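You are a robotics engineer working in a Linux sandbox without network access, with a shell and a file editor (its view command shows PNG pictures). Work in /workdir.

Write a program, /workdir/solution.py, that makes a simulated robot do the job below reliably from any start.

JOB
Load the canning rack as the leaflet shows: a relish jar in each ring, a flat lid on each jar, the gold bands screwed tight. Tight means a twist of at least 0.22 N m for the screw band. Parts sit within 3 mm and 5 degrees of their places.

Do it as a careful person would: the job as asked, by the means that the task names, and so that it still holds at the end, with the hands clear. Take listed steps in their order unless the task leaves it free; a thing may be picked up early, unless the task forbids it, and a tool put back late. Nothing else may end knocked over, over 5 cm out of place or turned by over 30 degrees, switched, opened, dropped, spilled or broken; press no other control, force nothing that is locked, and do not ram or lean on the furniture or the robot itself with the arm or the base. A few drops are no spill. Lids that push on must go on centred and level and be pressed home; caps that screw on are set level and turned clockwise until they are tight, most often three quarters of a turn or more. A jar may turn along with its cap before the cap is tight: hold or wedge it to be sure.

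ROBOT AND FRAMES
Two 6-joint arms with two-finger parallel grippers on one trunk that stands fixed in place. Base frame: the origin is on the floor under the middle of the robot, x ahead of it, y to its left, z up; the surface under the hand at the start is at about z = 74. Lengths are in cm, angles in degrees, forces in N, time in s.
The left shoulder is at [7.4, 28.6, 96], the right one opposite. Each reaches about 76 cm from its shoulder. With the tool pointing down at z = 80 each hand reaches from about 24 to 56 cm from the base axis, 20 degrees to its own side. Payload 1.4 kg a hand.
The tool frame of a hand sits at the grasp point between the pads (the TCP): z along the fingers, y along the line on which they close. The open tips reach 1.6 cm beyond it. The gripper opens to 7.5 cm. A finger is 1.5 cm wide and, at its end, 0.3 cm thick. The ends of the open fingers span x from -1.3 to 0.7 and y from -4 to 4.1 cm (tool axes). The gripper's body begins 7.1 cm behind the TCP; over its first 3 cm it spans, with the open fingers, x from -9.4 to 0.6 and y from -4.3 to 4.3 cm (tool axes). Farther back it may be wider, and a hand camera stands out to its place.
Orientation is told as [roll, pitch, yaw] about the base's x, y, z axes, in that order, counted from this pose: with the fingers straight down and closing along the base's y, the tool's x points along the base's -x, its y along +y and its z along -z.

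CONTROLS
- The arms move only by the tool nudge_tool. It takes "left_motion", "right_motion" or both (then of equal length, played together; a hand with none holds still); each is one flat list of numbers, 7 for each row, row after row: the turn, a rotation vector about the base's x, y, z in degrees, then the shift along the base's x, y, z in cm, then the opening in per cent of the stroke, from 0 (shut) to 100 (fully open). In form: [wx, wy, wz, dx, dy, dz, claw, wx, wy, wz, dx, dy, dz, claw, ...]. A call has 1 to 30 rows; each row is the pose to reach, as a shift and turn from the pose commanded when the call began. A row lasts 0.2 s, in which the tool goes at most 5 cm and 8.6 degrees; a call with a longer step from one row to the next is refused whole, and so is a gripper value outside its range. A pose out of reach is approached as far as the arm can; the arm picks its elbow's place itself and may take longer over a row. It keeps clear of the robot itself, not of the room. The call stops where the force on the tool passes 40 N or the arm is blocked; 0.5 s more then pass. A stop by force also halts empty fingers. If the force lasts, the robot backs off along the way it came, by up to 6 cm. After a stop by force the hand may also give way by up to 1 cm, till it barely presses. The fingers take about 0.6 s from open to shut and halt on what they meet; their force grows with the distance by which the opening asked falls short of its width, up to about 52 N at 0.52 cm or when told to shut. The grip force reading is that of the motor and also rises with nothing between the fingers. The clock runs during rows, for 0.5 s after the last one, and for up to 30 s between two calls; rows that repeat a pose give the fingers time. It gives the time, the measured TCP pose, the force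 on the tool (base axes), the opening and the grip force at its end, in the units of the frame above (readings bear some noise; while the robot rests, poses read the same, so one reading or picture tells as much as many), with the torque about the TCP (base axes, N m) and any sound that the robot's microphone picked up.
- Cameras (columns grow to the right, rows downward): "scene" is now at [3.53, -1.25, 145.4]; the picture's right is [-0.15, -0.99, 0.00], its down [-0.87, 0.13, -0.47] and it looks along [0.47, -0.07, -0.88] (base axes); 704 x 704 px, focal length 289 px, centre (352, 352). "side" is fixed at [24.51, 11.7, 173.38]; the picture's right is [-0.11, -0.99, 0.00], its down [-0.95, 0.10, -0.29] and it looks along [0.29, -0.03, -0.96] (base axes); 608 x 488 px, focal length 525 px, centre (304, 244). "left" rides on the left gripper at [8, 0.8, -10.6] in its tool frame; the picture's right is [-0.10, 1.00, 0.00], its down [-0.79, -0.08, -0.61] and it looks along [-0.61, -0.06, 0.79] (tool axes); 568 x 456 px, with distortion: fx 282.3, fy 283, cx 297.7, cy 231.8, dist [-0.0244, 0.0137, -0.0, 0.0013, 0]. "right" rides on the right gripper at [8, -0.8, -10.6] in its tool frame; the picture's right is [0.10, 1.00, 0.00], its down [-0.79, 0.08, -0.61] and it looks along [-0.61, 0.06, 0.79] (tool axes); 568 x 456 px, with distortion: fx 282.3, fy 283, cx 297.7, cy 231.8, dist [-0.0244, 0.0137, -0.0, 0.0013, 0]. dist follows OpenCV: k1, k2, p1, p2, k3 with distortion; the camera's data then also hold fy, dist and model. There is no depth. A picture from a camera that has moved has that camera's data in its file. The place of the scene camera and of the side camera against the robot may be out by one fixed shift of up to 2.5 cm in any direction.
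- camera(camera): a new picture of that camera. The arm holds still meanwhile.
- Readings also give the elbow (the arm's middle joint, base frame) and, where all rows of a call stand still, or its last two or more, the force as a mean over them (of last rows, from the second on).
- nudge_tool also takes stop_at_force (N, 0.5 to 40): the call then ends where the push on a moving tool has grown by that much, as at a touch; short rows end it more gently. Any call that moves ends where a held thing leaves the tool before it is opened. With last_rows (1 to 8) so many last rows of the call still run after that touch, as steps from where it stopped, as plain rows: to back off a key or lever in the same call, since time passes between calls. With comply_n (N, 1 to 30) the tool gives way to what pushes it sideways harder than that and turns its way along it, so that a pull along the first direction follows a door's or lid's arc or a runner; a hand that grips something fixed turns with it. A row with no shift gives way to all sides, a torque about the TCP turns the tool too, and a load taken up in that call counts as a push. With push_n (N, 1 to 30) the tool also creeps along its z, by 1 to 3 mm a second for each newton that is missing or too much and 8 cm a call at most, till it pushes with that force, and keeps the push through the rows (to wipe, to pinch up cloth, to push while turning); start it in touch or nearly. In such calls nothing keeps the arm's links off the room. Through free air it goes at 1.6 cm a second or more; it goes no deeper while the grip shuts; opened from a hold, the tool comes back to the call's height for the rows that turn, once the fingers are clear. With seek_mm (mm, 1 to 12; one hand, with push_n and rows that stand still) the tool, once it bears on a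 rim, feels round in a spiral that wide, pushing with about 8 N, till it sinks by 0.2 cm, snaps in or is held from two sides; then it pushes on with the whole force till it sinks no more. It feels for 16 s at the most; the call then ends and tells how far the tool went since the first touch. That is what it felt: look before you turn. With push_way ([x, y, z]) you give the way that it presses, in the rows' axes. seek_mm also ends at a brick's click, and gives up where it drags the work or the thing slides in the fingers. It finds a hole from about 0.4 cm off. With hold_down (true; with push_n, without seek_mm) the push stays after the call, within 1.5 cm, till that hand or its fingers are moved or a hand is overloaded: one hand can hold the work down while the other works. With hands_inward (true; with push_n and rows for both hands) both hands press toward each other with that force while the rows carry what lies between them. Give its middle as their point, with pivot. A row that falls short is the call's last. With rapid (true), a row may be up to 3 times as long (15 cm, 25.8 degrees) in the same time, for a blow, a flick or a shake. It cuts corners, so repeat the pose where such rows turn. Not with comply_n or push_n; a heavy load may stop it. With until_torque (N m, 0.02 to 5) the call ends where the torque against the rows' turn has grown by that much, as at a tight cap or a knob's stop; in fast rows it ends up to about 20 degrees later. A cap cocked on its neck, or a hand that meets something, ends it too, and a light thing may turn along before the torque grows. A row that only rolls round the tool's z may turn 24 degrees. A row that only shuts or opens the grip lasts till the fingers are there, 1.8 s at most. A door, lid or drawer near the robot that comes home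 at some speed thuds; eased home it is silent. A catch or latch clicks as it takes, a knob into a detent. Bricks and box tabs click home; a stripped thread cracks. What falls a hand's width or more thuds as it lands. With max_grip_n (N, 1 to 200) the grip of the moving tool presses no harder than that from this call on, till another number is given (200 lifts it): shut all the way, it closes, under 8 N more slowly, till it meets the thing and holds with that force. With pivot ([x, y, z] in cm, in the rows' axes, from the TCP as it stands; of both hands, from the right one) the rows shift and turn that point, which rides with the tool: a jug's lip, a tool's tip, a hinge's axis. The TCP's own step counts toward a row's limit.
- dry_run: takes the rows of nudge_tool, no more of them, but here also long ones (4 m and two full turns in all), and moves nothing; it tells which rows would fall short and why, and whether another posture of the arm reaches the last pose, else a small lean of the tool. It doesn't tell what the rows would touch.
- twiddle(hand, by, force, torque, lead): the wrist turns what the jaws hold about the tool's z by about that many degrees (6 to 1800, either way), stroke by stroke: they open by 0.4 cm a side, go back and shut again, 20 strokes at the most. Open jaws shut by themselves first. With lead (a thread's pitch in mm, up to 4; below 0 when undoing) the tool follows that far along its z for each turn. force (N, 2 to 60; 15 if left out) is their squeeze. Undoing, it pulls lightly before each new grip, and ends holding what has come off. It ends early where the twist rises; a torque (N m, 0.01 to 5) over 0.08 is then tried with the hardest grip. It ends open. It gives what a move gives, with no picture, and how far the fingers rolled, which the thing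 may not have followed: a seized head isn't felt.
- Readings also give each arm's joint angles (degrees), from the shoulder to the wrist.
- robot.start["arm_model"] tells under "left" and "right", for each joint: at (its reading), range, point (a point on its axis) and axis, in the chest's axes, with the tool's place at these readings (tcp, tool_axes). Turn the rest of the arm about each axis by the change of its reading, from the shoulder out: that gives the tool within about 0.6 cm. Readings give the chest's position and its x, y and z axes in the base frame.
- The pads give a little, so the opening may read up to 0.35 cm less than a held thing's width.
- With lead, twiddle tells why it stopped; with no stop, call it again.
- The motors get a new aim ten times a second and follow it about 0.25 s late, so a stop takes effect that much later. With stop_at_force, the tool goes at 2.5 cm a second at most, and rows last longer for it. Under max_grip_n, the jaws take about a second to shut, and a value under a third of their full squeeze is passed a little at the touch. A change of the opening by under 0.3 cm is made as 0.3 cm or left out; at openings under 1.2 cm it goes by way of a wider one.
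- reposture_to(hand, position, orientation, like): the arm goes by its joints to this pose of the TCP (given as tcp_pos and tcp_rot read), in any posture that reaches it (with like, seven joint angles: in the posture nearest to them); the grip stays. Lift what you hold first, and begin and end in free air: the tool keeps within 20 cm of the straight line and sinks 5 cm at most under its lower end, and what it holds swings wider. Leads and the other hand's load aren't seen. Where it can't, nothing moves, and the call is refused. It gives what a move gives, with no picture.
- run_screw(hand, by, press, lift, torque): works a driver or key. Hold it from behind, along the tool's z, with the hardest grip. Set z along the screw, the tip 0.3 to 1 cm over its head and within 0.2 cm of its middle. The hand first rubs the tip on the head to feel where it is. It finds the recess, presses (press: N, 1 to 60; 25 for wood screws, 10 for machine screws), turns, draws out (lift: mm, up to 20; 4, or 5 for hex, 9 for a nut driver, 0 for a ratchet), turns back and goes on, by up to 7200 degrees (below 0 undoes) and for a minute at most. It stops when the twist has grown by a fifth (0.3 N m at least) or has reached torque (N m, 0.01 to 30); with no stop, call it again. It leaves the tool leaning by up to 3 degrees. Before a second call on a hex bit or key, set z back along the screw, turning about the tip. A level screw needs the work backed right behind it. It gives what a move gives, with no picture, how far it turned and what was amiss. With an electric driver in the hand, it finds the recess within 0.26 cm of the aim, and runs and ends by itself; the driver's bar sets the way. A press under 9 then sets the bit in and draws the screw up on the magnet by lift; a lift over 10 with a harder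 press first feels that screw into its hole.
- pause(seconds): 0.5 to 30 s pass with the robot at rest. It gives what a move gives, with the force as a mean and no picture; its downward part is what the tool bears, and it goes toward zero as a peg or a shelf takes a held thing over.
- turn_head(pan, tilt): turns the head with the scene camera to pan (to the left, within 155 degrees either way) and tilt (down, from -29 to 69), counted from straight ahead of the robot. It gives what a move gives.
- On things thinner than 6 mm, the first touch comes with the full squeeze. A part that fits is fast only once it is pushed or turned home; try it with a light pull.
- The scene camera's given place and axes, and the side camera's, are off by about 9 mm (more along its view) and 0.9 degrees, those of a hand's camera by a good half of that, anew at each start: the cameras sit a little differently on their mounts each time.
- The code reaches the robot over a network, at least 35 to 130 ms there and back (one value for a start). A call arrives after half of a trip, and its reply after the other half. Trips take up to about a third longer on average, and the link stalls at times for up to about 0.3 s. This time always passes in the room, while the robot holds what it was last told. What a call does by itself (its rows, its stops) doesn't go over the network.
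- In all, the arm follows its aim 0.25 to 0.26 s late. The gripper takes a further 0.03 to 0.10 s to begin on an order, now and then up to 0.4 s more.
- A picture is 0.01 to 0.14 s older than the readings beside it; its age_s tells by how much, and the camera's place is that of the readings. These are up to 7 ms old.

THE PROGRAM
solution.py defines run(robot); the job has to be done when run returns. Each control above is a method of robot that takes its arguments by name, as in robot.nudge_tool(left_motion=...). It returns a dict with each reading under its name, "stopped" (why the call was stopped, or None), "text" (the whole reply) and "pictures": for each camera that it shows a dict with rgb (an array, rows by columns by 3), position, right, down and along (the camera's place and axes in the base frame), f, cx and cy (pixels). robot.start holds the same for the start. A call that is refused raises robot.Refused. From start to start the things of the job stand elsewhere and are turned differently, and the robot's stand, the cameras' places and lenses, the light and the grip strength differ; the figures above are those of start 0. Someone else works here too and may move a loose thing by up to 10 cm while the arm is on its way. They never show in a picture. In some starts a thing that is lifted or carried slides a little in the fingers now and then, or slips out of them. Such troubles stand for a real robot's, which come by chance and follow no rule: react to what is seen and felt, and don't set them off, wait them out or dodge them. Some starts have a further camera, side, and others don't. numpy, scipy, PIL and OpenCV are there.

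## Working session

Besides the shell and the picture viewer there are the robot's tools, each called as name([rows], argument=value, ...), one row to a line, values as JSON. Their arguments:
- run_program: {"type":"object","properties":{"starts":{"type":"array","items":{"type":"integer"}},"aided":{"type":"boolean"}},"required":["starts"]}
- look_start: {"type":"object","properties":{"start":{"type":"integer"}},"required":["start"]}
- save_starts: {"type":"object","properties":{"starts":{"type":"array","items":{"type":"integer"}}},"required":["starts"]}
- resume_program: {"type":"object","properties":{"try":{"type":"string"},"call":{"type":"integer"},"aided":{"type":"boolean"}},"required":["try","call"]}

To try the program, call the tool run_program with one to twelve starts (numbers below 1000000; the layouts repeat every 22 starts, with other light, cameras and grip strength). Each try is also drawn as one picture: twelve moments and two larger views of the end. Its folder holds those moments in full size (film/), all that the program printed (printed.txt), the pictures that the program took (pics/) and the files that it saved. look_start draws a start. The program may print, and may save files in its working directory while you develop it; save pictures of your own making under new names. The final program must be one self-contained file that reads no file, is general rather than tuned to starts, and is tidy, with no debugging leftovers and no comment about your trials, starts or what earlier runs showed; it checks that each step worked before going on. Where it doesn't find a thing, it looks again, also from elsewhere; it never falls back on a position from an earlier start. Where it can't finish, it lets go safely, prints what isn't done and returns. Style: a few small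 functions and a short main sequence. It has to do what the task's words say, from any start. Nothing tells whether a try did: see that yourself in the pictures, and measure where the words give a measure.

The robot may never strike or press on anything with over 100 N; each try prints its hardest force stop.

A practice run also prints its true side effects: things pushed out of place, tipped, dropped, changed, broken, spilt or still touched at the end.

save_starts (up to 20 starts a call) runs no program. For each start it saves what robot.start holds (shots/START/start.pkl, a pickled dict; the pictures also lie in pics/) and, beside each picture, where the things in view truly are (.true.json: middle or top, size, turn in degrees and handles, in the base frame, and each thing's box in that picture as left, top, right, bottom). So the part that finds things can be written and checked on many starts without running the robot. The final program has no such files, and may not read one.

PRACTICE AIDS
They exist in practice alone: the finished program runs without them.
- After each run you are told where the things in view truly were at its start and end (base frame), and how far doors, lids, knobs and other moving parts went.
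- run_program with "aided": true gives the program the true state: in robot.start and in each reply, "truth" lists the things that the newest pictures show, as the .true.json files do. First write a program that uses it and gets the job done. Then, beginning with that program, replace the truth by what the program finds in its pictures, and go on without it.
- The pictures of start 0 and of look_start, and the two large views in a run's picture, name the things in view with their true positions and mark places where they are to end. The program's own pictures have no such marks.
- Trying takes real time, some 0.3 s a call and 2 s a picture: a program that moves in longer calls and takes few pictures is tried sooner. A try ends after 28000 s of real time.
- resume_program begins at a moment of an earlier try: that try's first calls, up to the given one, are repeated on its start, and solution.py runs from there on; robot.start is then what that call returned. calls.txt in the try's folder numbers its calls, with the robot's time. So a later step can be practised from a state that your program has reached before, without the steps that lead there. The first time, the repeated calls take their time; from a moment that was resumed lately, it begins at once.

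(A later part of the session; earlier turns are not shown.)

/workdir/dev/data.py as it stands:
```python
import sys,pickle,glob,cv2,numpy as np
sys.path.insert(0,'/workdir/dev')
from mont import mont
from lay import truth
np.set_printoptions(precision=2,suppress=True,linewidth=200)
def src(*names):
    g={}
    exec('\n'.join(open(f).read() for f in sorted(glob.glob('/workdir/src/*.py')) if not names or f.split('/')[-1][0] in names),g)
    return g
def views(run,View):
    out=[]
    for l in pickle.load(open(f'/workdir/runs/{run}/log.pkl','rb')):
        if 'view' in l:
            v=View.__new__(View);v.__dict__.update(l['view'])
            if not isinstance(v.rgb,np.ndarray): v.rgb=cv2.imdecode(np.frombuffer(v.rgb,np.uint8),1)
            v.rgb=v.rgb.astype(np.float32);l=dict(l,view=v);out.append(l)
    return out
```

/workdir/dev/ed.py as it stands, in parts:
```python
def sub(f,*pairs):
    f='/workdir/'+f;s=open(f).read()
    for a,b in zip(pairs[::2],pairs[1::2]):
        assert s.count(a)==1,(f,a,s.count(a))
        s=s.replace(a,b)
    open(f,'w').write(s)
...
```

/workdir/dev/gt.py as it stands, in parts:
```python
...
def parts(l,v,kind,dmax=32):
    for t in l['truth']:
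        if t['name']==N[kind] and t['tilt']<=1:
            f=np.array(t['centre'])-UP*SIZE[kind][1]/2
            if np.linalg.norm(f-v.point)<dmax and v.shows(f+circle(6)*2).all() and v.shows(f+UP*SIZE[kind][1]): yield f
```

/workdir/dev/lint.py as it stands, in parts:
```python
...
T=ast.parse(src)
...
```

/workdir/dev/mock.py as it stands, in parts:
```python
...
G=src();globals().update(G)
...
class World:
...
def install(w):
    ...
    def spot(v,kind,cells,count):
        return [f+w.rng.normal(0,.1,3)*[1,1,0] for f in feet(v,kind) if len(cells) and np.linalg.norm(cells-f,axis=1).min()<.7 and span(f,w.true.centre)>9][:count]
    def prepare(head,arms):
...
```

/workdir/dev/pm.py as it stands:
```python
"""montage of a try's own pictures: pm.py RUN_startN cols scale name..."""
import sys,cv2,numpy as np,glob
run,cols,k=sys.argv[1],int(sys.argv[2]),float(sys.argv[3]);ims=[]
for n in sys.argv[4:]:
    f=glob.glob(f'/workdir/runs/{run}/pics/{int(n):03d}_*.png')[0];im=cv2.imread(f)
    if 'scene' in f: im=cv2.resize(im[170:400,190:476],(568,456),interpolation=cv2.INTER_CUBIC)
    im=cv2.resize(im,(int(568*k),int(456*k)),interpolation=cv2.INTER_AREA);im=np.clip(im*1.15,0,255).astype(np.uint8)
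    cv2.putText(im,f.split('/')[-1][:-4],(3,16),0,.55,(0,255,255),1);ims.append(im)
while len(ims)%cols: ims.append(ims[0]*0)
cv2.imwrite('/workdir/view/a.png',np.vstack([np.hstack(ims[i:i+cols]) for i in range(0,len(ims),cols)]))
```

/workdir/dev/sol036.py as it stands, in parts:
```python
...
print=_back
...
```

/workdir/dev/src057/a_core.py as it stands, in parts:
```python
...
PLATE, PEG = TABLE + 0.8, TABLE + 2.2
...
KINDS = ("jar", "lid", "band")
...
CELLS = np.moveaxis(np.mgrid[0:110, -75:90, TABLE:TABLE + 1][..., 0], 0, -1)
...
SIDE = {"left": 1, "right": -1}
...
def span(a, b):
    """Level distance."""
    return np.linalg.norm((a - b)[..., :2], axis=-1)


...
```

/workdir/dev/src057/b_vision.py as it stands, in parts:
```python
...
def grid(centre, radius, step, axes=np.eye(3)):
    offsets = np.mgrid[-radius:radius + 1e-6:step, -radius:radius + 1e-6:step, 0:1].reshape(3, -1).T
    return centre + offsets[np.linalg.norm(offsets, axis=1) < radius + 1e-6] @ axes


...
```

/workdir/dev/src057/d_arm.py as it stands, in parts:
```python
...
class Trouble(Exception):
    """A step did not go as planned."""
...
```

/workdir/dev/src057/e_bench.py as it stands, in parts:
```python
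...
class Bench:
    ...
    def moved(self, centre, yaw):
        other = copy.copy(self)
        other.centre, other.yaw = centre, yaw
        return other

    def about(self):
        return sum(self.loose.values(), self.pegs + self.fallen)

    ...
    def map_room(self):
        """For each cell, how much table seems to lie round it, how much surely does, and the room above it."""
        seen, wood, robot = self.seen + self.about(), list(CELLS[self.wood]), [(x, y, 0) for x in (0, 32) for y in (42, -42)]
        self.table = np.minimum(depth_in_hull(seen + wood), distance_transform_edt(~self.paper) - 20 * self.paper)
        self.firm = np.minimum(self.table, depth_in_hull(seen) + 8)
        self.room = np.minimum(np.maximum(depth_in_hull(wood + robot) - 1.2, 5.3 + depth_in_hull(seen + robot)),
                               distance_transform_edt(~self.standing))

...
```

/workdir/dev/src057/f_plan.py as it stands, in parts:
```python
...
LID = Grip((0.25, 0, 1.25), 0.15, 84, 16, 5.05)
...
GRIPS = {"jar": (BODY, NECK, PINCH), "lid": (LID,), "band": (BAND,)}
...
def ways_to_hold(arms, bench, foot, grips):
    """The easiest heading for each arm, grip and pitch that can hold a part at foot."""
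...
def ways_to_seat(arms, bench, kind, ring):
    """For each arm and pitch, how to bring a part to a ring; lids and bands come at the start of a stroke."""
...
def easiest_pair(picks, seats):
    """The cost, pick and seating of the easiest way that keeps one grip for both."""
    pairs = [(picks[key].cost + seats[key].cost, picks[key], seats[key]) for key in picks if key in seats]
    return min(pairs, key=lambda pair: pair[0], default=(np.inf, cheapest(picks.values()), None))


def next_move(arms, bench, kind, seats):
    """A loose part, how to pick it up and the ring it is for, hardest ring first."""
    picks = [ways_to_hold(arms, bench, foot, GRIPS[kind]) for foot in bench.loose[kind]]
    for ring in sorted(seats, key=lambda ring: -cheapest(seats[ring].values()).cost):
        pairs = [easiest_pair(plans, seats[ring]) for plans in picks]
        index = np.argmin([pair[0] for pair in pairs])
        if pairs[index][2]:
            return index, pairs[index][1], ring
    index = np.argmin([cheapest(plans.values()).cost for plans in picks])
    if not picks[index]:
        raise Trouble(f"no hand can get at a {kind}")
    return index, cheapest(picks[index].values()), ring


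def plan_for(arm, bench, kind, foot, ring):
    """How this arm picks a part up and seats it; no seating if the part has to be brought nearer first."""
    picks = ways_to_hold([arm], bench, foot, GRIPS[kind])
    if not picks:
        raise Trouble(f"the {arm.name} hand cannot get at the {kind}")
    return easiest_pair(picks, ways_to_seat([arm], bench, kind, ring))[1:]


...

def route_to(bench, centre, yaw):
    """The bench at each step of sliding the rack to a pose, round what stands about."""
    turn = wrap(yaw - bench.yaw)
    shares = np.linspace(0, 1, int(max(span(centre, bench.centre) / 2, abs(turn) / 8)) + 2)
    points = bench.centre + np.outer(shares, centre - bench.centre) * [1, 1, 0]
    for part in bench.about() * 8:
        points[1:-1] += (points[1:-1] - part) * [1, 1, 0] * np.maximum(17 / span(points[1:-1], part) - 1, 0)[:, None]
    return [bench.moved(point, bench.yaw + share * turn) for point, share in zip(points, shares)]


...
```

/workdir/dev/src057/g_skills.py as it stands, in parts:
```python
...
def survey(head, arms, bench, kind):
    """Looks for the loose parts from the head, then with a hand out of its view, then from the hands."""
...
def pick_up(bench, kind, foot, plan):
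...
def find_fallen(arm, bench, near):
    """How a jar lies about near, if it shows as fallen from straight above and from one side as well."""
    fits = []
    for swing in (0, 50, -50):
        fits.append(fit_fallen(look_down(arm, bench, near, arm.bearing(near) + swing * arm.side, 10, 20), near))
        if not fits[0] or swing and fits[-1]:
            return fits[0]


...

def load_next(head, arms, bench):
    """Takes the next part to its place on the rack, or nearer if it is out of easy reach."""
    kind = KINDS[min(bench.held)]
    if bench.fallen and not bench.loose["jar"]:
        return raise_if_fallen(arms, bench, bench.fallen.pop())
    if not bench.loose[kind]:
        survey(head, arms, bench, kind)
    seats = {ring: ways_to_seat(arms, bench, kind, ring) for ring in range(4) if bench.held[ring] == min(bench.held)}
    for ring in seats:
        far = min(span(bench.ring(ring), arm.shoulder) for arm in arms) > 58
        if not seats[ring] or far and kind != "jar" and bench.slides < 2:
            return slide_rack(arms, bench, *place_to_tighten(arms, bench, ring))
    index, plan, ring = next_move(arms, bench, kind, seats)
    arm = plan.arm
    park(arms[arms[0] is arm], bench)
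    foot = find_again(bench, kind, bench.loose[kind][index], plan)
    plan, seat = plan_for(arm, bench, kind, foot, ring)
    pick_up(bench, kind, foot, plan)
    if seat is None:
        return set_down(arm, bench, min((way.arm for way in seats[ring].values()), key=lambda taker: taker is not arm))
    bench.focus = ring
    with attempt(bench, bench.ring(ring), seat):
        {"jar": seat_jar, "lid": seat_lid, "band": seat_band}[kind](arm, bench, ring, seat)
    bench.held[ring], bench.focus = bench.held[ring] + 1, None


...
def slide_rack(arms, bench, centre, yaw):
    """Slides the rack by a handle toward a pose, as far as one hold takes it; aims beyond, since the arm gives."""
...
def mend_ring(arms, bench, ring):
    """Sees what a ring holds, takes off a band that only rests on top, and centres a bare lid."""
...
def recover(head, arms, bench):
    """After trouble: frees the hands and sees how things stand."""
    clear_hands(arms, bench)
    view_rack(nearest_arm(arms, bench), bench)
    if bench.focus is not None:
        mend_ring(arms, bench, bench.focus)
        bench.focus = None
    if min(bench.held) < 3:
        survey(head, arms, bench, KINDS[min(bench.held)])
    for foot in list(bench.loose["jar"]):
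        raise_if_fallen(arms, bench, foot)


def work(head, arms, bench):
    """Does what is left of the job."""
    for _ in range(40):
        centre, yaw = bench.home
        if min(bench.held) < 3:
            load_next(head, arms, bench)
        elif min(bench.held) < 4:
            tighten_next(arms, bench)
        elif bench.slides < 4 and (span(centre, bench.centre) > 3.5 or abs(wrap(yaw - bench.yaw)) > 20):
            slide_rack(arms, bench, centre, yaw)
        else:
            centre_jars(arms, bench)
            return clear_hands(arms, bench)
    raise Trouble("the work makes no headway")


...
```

View /workdir/view/b.png

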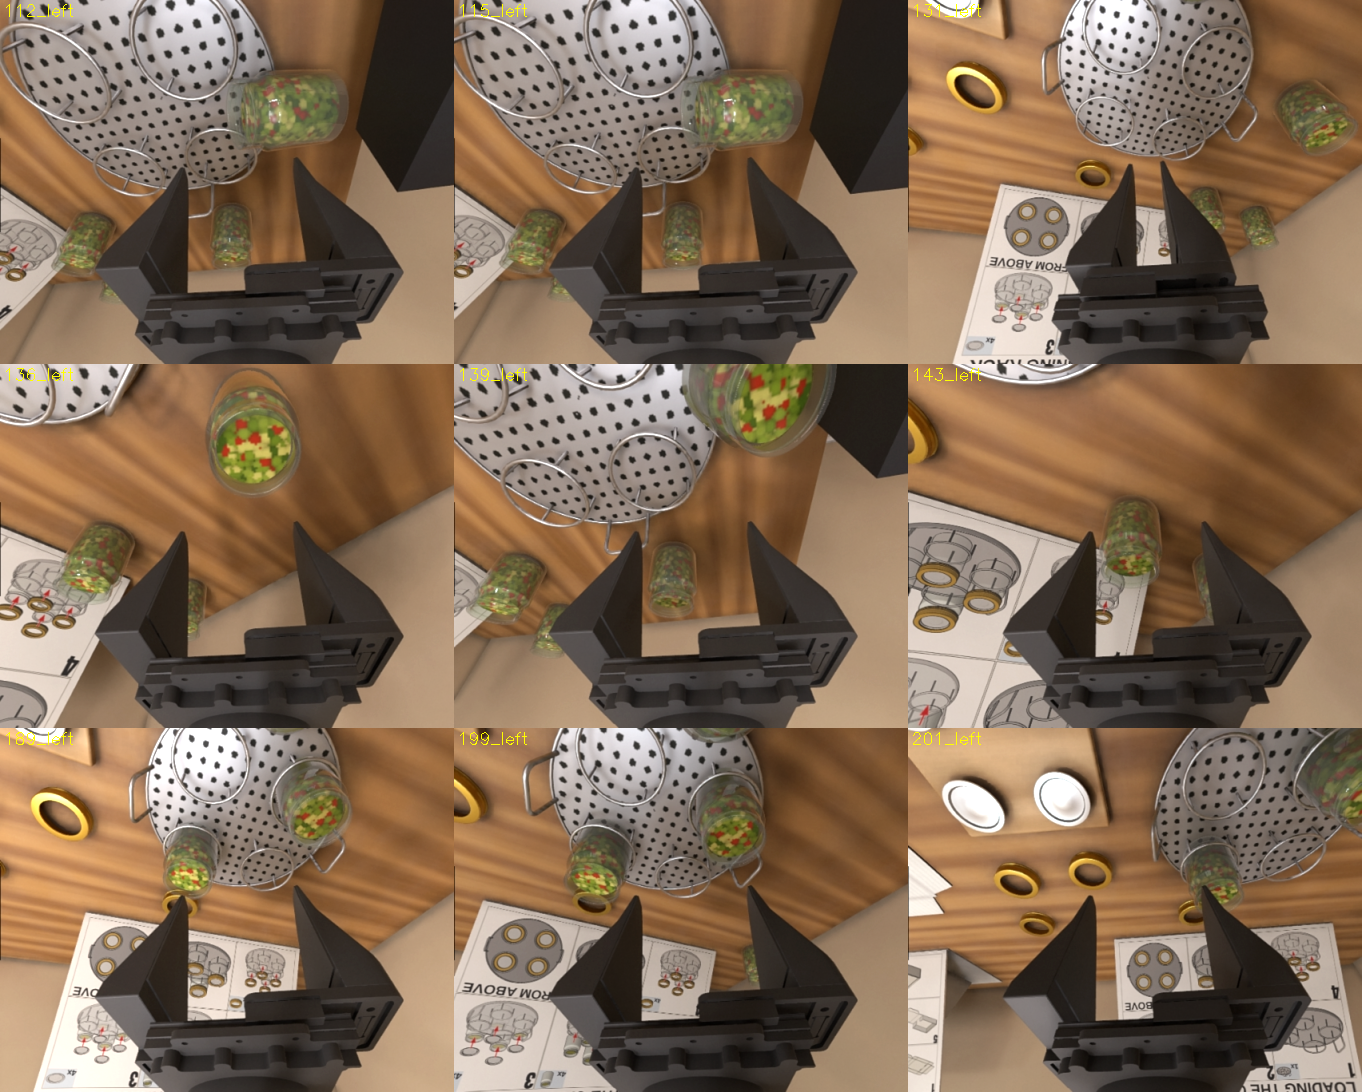

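View /workdir/view/a.png

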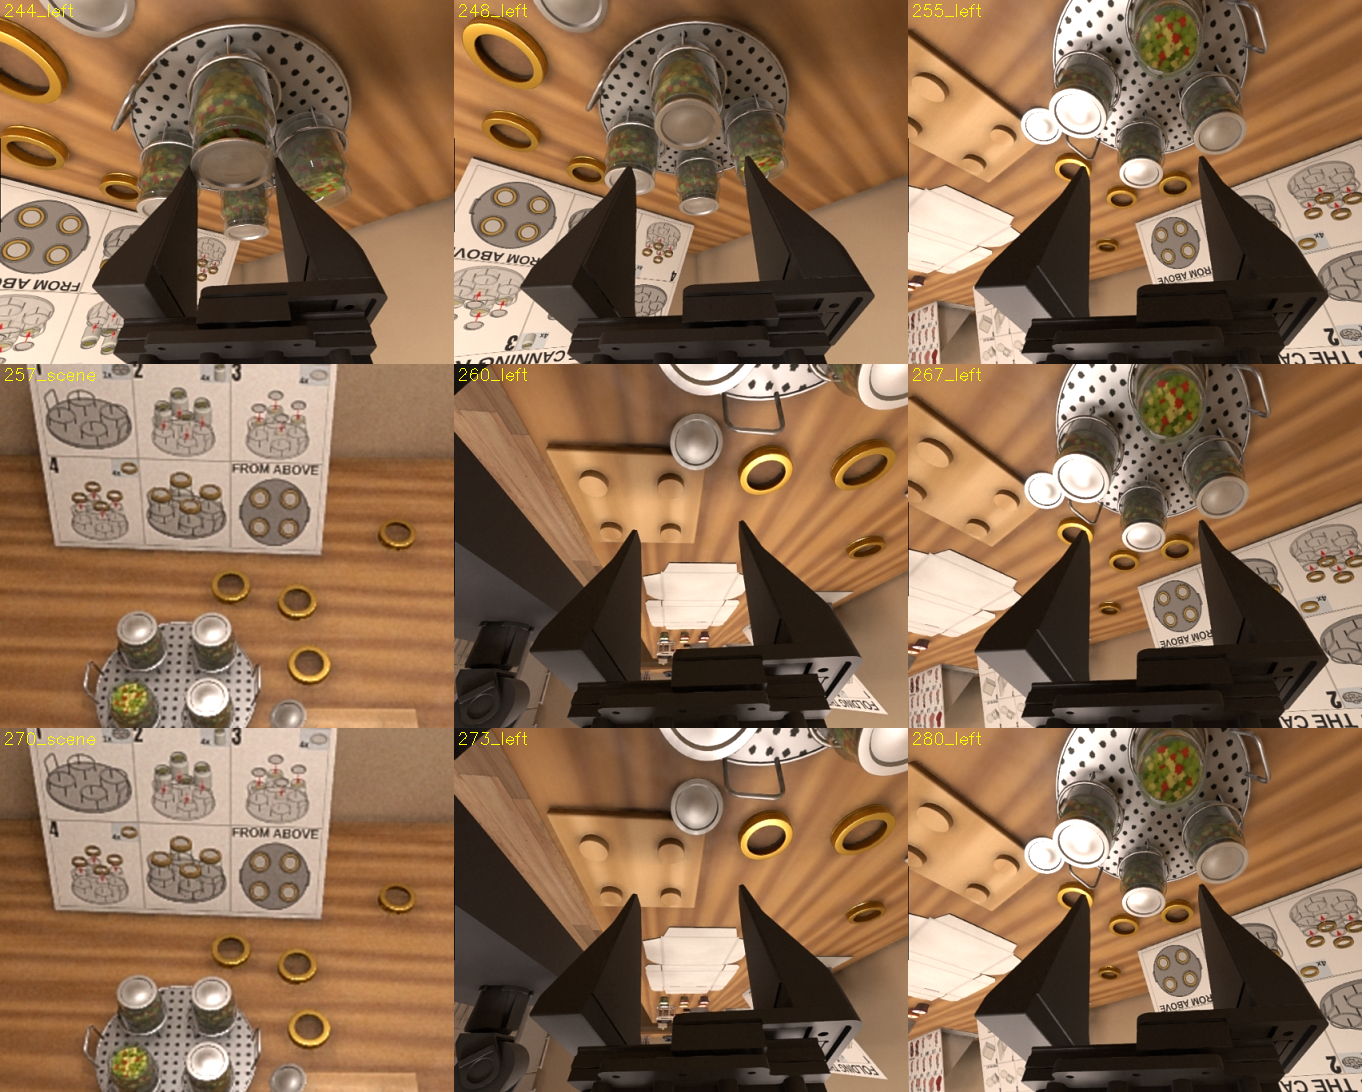

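```bash
cd /workdir; ls runs/057_start245/pics | grep png | cut -c1-8 | awk '$1+0>660' | tr '\n' ' '; python3 dev/pm.py 057_start245 4 0.6 $(ls runs/057_start245/pics | grep png | cut -c1-3 | awk '$1>700' | head -16); grep -n "def fit_lid" -A14 src/b_vision.py; grep -n "^LEAST\|^SHARP\|^LEDGE\|^PARK" src/*.py
```

```text
663_left 665_scen 667_scen 670_scen 673_left 675_left 677_left 679_left 682_left 685_left 688_left 690_left 697_left 699_scen 701_scen 704_scen 707_left 709_left 711_left 713_left 715_left 718_left 721_left 724_left 726_left 730_left 732_scen 734_scen 737_scen 740_left 742_left 744_left 746_left 748_left 751_left 754_left 757_left 759_left 763_left 765_scen 767_scen 770_scen 773_left 775_left 777_left 779_left 781_left 784_left 787_left 790_left 792_left 118:def fit_lid(view, guess):
119-    """The same for a loose lid. It may lie on its peg or on the table, which shows only from close by."""
120-    high, low = (fit(view, "lid", view.on_level(view.project(guess), z)[0], 0.8, 0.03) for z in (PEG, TABLE))
121-    return low if low[1] > high[1] + np.interp(np.linalg.norm(guess - view.point), [30, 45], [0, 0.2]) else high
122-
123-
124-def fit_tipped(view, kind, near, radius, heading, tilt):
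125-    """How clearly a jar shows tipped toward heading, its middle within radius of near; also that middle."""
126-    point, axes, frame = view.point, view.axes, spin(heading) @ rot([0, tilt, 0])
127-    view.point, view.axes = point @ frame, frame.T @ axes
128-    feet = grid(near + UP * (abs(frame[2]) @ [2.95, 0, 3.9]), radius, radius / 10) @ frame - UP * 3.9
129-    best = feet[np.argmax(likeness(view, kind, feet))]
130-    foot, _ = polish(view, kind, best, best, radius / 6)
131-    score, = likeness(view, kind, foot[None])
132-    view.point, view.axes = point, axes
src/a_core.py:27:LEDGE = np.array([17.5, 86.2])
src/a_core.py:28:PARK = np.array([25.0, 34, 101])
src/b_vision.py:19:LEAST = {"jar": 0.38, "band": 0.33, "lid": 0.55, "rack": 0.42}
src/b_vision.py:21:SHARP = {"jar": 0.25, "body": 0.25, "closed": 0.25, "band": 0.35, "lid": 0.35}
```

View /workdir/view/a.png

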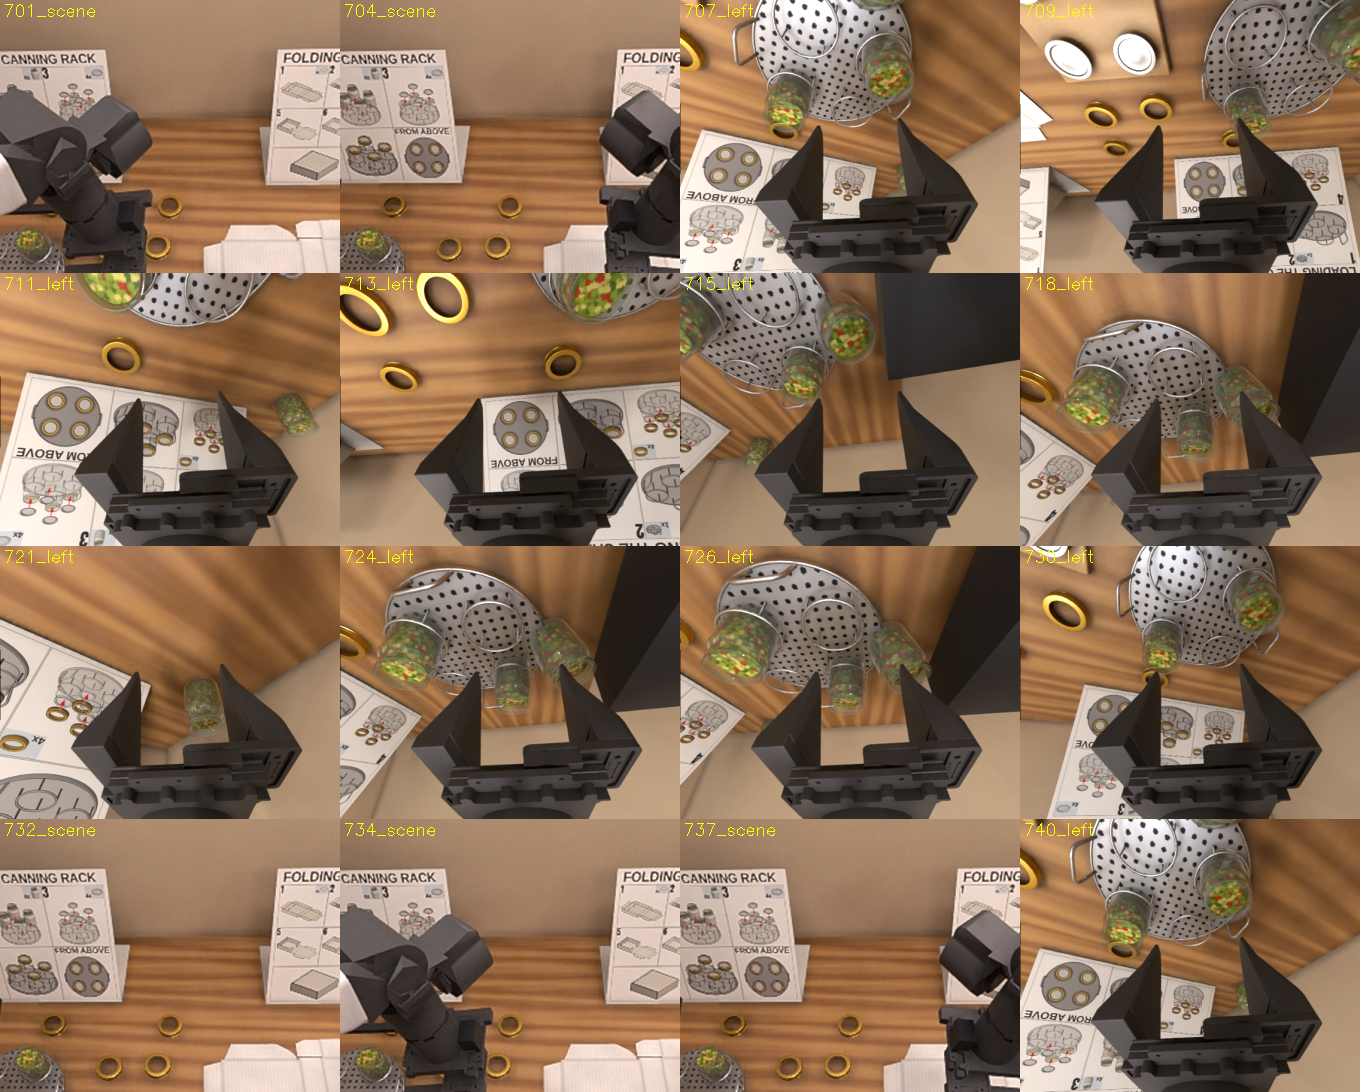

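```bash
cd /workdir/dev; cat > t112.py <<'E'
from mock import *
w=World(4);install(w)
head,arms=G['Head'](w),[G['Arm'](w,n) for n in SIDE];b=G['prepare'](head,arms)
print(b.centre,b.yaw)
b.loose={'jar':[],'lid':[np.array([33.7,-4.6,74])],'band':[np.array([*p,74]) for p in((41.8,-7.7),(55.2,3.5),(52.4,-6.4),(65.8,-22.9))]}
b.pegs=[np.array([*p,PEG]) for p in((22.9,-9.5),(22.9,-18.1),(31.3,-9.5),(31.3,-18.1))];b.held=[1,2,2,2];b.map_room()
for foot in(np.array([33.7,-4.6,74]),np.array([33.7,-5.3,74]),np.array([33,-5.3,74])):
  b.loose['lid']=[foot]
  for d in(0,3,6,9):
    m=b.moved(b.centre+(b.centre-foot)*[1,1,0]/span(b.centre,foot)*d,b.yaw)
    P=ways_to_hold(arms,m,foot,[LID]);print(foot,d,[(p.arm.name[0],int(p.pitch),round(p.heading),round(p.cost,1)) for p in sorted(P.values(),key=lambda p:p.cost)[:4]])
E
timeout 100 python3 t112.py
```

```text
[37.7 10.4 74.8] -90.0
[33.7 -4.6 74. ] 0 [('r', 25, 63, np.float64(6.2))]
[33.7 -4.6 74. ] 3 [('r', 8, 63, np.float64(4.5)), ('r', 14, 63, np.float64(4.9)), ('r', 20, 63, np.float64(5.3)), ('r', 4, 63, np.float64(6.1))]
[33.7 -4.6 74. ] 6 [('r', 4, 63, np.float64(4.3)), ('r', 0, 63, np.float64(4.3)), ('r', 8, 63, np.float64(4.5)), ('r', 14, 63, np.float64(4.9))]
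[33.7 -4.6 74. ] 9 [('r', 4, 63, np.float64(4.3)), ('r', 0, 63, np.float64(4.3)), ('r', 8, 63, np.float64(4.5)), ('r', 14, 63, np.float64(4.9))]
[33.7 -5.3 74. ] 0 []
[33.7 -5.3 74. ] 3 [('r', 4, 62, np.float64(6.9)), ('r', 0, 62, np.float64(6.9))]
[33.7 -5.3 74. ] 6 [('r', 4, 62, np.float64(6.9)), ('r', 0, 62, np.float64(6.9))]
[33.7 -5.3 74. ] 9 [('r', 4, 62, np.float64(6.9)), ('r', 0, 62, np.float64(6.9))]
[33.  -5.3 74. ] 0 []
[33.  -5.3 74. ] 3 []
[33.  -5.3 74. ] 6 []
[33.  -5.3 74. ] 9 []
```

```bash
cd /workdir/dev; grep -n "^def grid" -A6 ../src/a_core.py; python3 - <<'E'
from ed import *
sub('src/f_plan.py','''    if not picks[index]:
        raise Trouble(f"no hand can get at a {kind}")
''','''    if not picks[index]:
        bench.ghosts += bench.loose[kind]
        raise Trouble(f"no hand can get at a {kind}")
''','''    """How this arm picks a part up and seats it; no seating if the part has to be brought nearer first."""
    picks = ways_to_hold([arm], bench, foot, GRIPS[kind])
    if not picks:
        raise Trouble(f"the {arm.name} hand cannot get at the {kind}")
    return easiest_pair(picks, ways_to_seat([arm], bench, kind, ring))[1:]
''','''    """How this arm picks a part up, if it can, and seats it; no seating if the part has to be brought nearer first."""
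    return easiest_pair(ways_to_hold([arm], bench, foot, GRIPS[kind]), ways_to_seat([arm], bench, kind, ring))[1:]
''','''def route_to(''','''def place_away(bench, foot):
    """A place for the rack close by that leaves more room round foot and takes none from the other parts."""
    spots = np.vstack([bench.centre, grid(bench.centre, 6, 1)])
    firm = map_coordinates(bench.firm, (spots - CELLS[0, 0]).T[:2], order=1)
    free = np.all([span(spots, part) > min(span(bench.centre, part), 16.5) - 0.3 for part in bench.about()], axis=0)
    return spots[np.argmax(span(spots, foot) * free * (firm > min(firm[0], 10) - 0.5))]


def route_to(''')
sub('src/g_skills.py','''    plan, seat = plan_for(arm, bench, kind, foot, ring)
    pick_up(''','''    plan, seat = plan_for(arm, bench, kind, foot, ring)
    if not plan.arm:
        return
    pick_up(''','''    """Takes the next part to its place on the rack, or nearer if it is out of easy reach."""''',
'''    """Takes the next part to its place, or nearer if it is out of easy reach; a close look may call for a new plan."""''',
'''def work(head, arms, bench):''','''def make_room(arms, bench):
    """Slides the rack away from a part that lies against it and has been tried in vain twice."""
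    for foot in sum(bench.loose.values(), []):
        if span(foot, bench.centre) < 17 and sum(span(foot, ghost) < 3.5 for ghost in bench.ghosts) > 1:
            bench.ghosts = []
            return slide_rack(arms, bench, place_away(bench, foot), bench.yaw)


def work(head, arms, bench):''',
'''    if bench.focus is not None:
        mend_ring(arms, bench, bench.focus)
        bench.focus = None
    if min(bench.held) < 3:
        survey(head, arms, bench, KINDS[min(bench.held)])
''','''    if bench.focus is not None:
        mend_ring(arms, bench, bench.focus)
        bench.focus = None
    if min(bench.held) < 3:
        survey(head, arms, bench, KINDS[min(bench.held)])
    make_room(arms, bench)
''')
E
cd ..; python3 dev/lint.py; cd dev; cat > t113.py <<'E'
from mock import *
s,mode=int(sys.argv[1]),sys.argv[2]
w=World(s);install(w)
head,arms=G['Head'](w),[G['Arm'](w,n) for n in SIDE];b=G['prepare'](head,arms)
J=[q for q in w.parts if q['kind']=='jar'];Ls=[q for q in w.parts if q['kind']=='lid']
if s==4:
    for i,q in enumerate(J): q['ring']=i
    for i,q in enumerate(Ls[:3]): q['ring']=i+1
    Ls[3]['foot']=np.array([33.7,-5.3 if mode=='a' else -4.6,74]);b.held=[1,2,2,2];w.true.held=[1,2,2,2]
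    b.pegs=[np.array([*p,PEG]) for p in((22.9,-9.5),(22.9,-18.1),(31.3,-9.5),(31.3,-18.1))];w.pegs=list(b.pegs)
    G['fit_fallen']=lambda v,n:None;G['leaning']=lambda v,n:None
    for i in range(6):
        try:
            if i: G['recover'](head,arms,b)
            while min(b.held)<2: G['load_next'](head,arms,b);print('step',b.held,b.loose['lid'],w.calls)
            break
        except G['Trouble'] as e: print(e,b.centre,len(b.ghosts))
else:
    G['survey'](head,arms,b,'jar');f=min(b.loose['jar'],key=lambda f:span(f,b.centre));b.ghosts=[f,f];print(f,b.centre)
    G['make_room'](arms,b);print(b.centre)
print(w.events,w.bumps,w.true.held)
E
for a in "4 a" "4 b" "3 c"; do (timeout 100 python3 t113.py $a > "/tmp/v$a.txt" 2>&1) & done; (HANG=110 timeout 115 python3 mock.py 14 > /tmp/v14.txt 2>&1) & wait; tail -n 14 /tmp/v*.txt | cut -c1-200
```

```text
unused ['run']
Arm unused []
Bench unused []
View unused []
Head unused []
long []
==> /tmp/v14.txt <==
14 OK [4, 4, 4, 4] [3, 3, 3, 3] 1019s 441 calls cpu 47 home 1 slidel20(5,0) x2 | slidel20(10,-0) {}

==> /tmp/v3 c.txt <==
[29.37 59.43 74.  ] [32.4 41.  74.8]
[32.4 41.  74.8]
[] {} [0, 0, 0, 0]

==> /tmp/v4 a.txt <==
no loose lid is to be seen [37.7 10.4 74.8] 0
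no loose lid is to be seen [37.7 10.4 74.8] 0
no loose lid is to be seen [37.7 10.4 74.8] 0
no loose lid is to be seen [37.7 10.4 74.8] 0
no loose lid is to be seen [37.7 10.4 74.8] 0
no loose lid is to be seen [37.7 10.4 74.8] 0
[] {} [1, 2, 2, 2]

==> /tmp/v4 b.txt <==
no loose lid is to be seen [37.7 10.4 74.8] 0
no loose lid is to be seen [37.7 10.4 74.8] 0
no loose lid is to be seen [37.7 10.4 74.8] 0
no loose lid is to be seen [37.7 10.4 74.8] 0
no loose lid is to be seen [37.7 10.4 74.8] 0
no loose lid is to be seen [37.7 10.4 74.8] 0
[] {} [1, 2, 2, 2]
```

```bash
cd /workdir/dev; sed -i 's/np.linalg.norm(cells-f,axis=1).min()<.7/span(cells,f).min()<.7/' mock.py; sed -i "s/f=min(b.loose\['jar'\],key=lambda f:span(f,b.centre));/f=np.array([20.3,40.9,74]);b.loose['jar'][-1]=f;/" t113.py; for a in "4 a" "4 b" "3 c"; do (timeout 100 python3 t113.py $a > "/tmp/v$a.txt" 2>&1) & done; wait; tail -n 14 /tmp/v?\ *.txt | cut -c1-200
```

```text
==> /tmp/v3 c.txt <==
[20.3 40.9 74. ] [32.4 41.  74.8]
[36.32 44.92 74.8 ]
['slidel10(6,0)'] {} [0, 0, 0, 0]

==> /tmp/v4 a.txt <==
no hand can get at a lid [37.7 10.4 74.8] 1
no hand can get at a lid [37.7 10.4 74.8] 2
step [1, 2, 2, 2] [array([42.,  1., 74.])] 34
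step [2, 2, 2, 2] [] 45
['slidel20(7,0)', 'relay'] {} [2, 2, 2, 2]

==> /tmp/v4 b.txt <==
step [1, 2, 2, 2] [array([33.67, -4.69, 74.  ])] 4
no hand can get at a lid [37.7 10.4 74.8] 1
no hand can get at a lid [37.7 10.4 74.8] 2
step [2, 2, 2, 2] [] 36
['slidel20(7,0)'] {} [2, 2, 2, 2]
```

```bash
cd /workdir; cat src/*.py > solution.py; python3 -m py_compile solution.py; mkdir -p dev/src058; cp src/*.py dev/src058/; wc -l solution.py; diff <(cat dev/src057/*.py) solution.py
```

```text
1794 solution.py
915a916
>         bench.ghosts += bench.loose[kind]
921,925c922,923
<     """How this arm picks a part up and seats it; no seating if the part has to be brought nearer first."""
<     picks = ways_to_hold([arm], bench, foot, GRIPS[kind])
<     if not picks:
<         raise Trouble(f"the {arm.name} hand cannot get at the {kind}")
<     return easiest_pair(picks, ways_to_seat([arm], bench, kind, ring))[1:]
---
>     """How this arm picks a part up, if it can, and seats it; no seating if the part has to be brought nearer first."""
>     return easiest_pair(ways_to_hold([arm], bench, foot, GRIPS[kind]), ways_to_seat([arm], bench, kind, ring))[1:]
1001a1000,1007
> def place_away(bench, foot):
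>     """A place for the rack close by that leaves more room round foot and takes none from the other parts."""
>     spots = np.vstack([bench.centre, grid(bench.centre, 6, 1)])
>     firm = map_coordinates(bench.firm, (spots - CELLS[0, 0]).T[:2], order=1)
>     free = np.all([span(spots, part) > min(span(bench.centre, part), 16.5) - 0.3 for part in bench.about()], axis=0)
>     return spots[np.argmax(span(spots, foot) * free * (firm > min(firm[0], 10) - 0.5))]
> 
> 
1455c1461
<     """Takes the next part to its place on the rack, or nearer if it is out of easy reach."""
---
>     """Takes the next part to its place, or nearer if it is out of easy reach; a close look may call for a new plan."""
1470a1477,1478
>     if not plan.arm:
>         return
1742a1751
>     make_room(arms, bench)
1744a1754,1761
> 
> 
> def make_room(arms, bench):
>     """Slides the rack away from a part that lies against it and has been tried in vain twice."""
>     for foot in sum(bench.loose.values(), []):
>         if span(foot, bench.centre) < 17 and sum(span(foot, ghost) < 3.5 for ghost in bench.ghosts) > 1:
>             bench.ghosts = []
>             return slide_rack(arms, bench, place_away(bench, foot), bench.yaw)
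```

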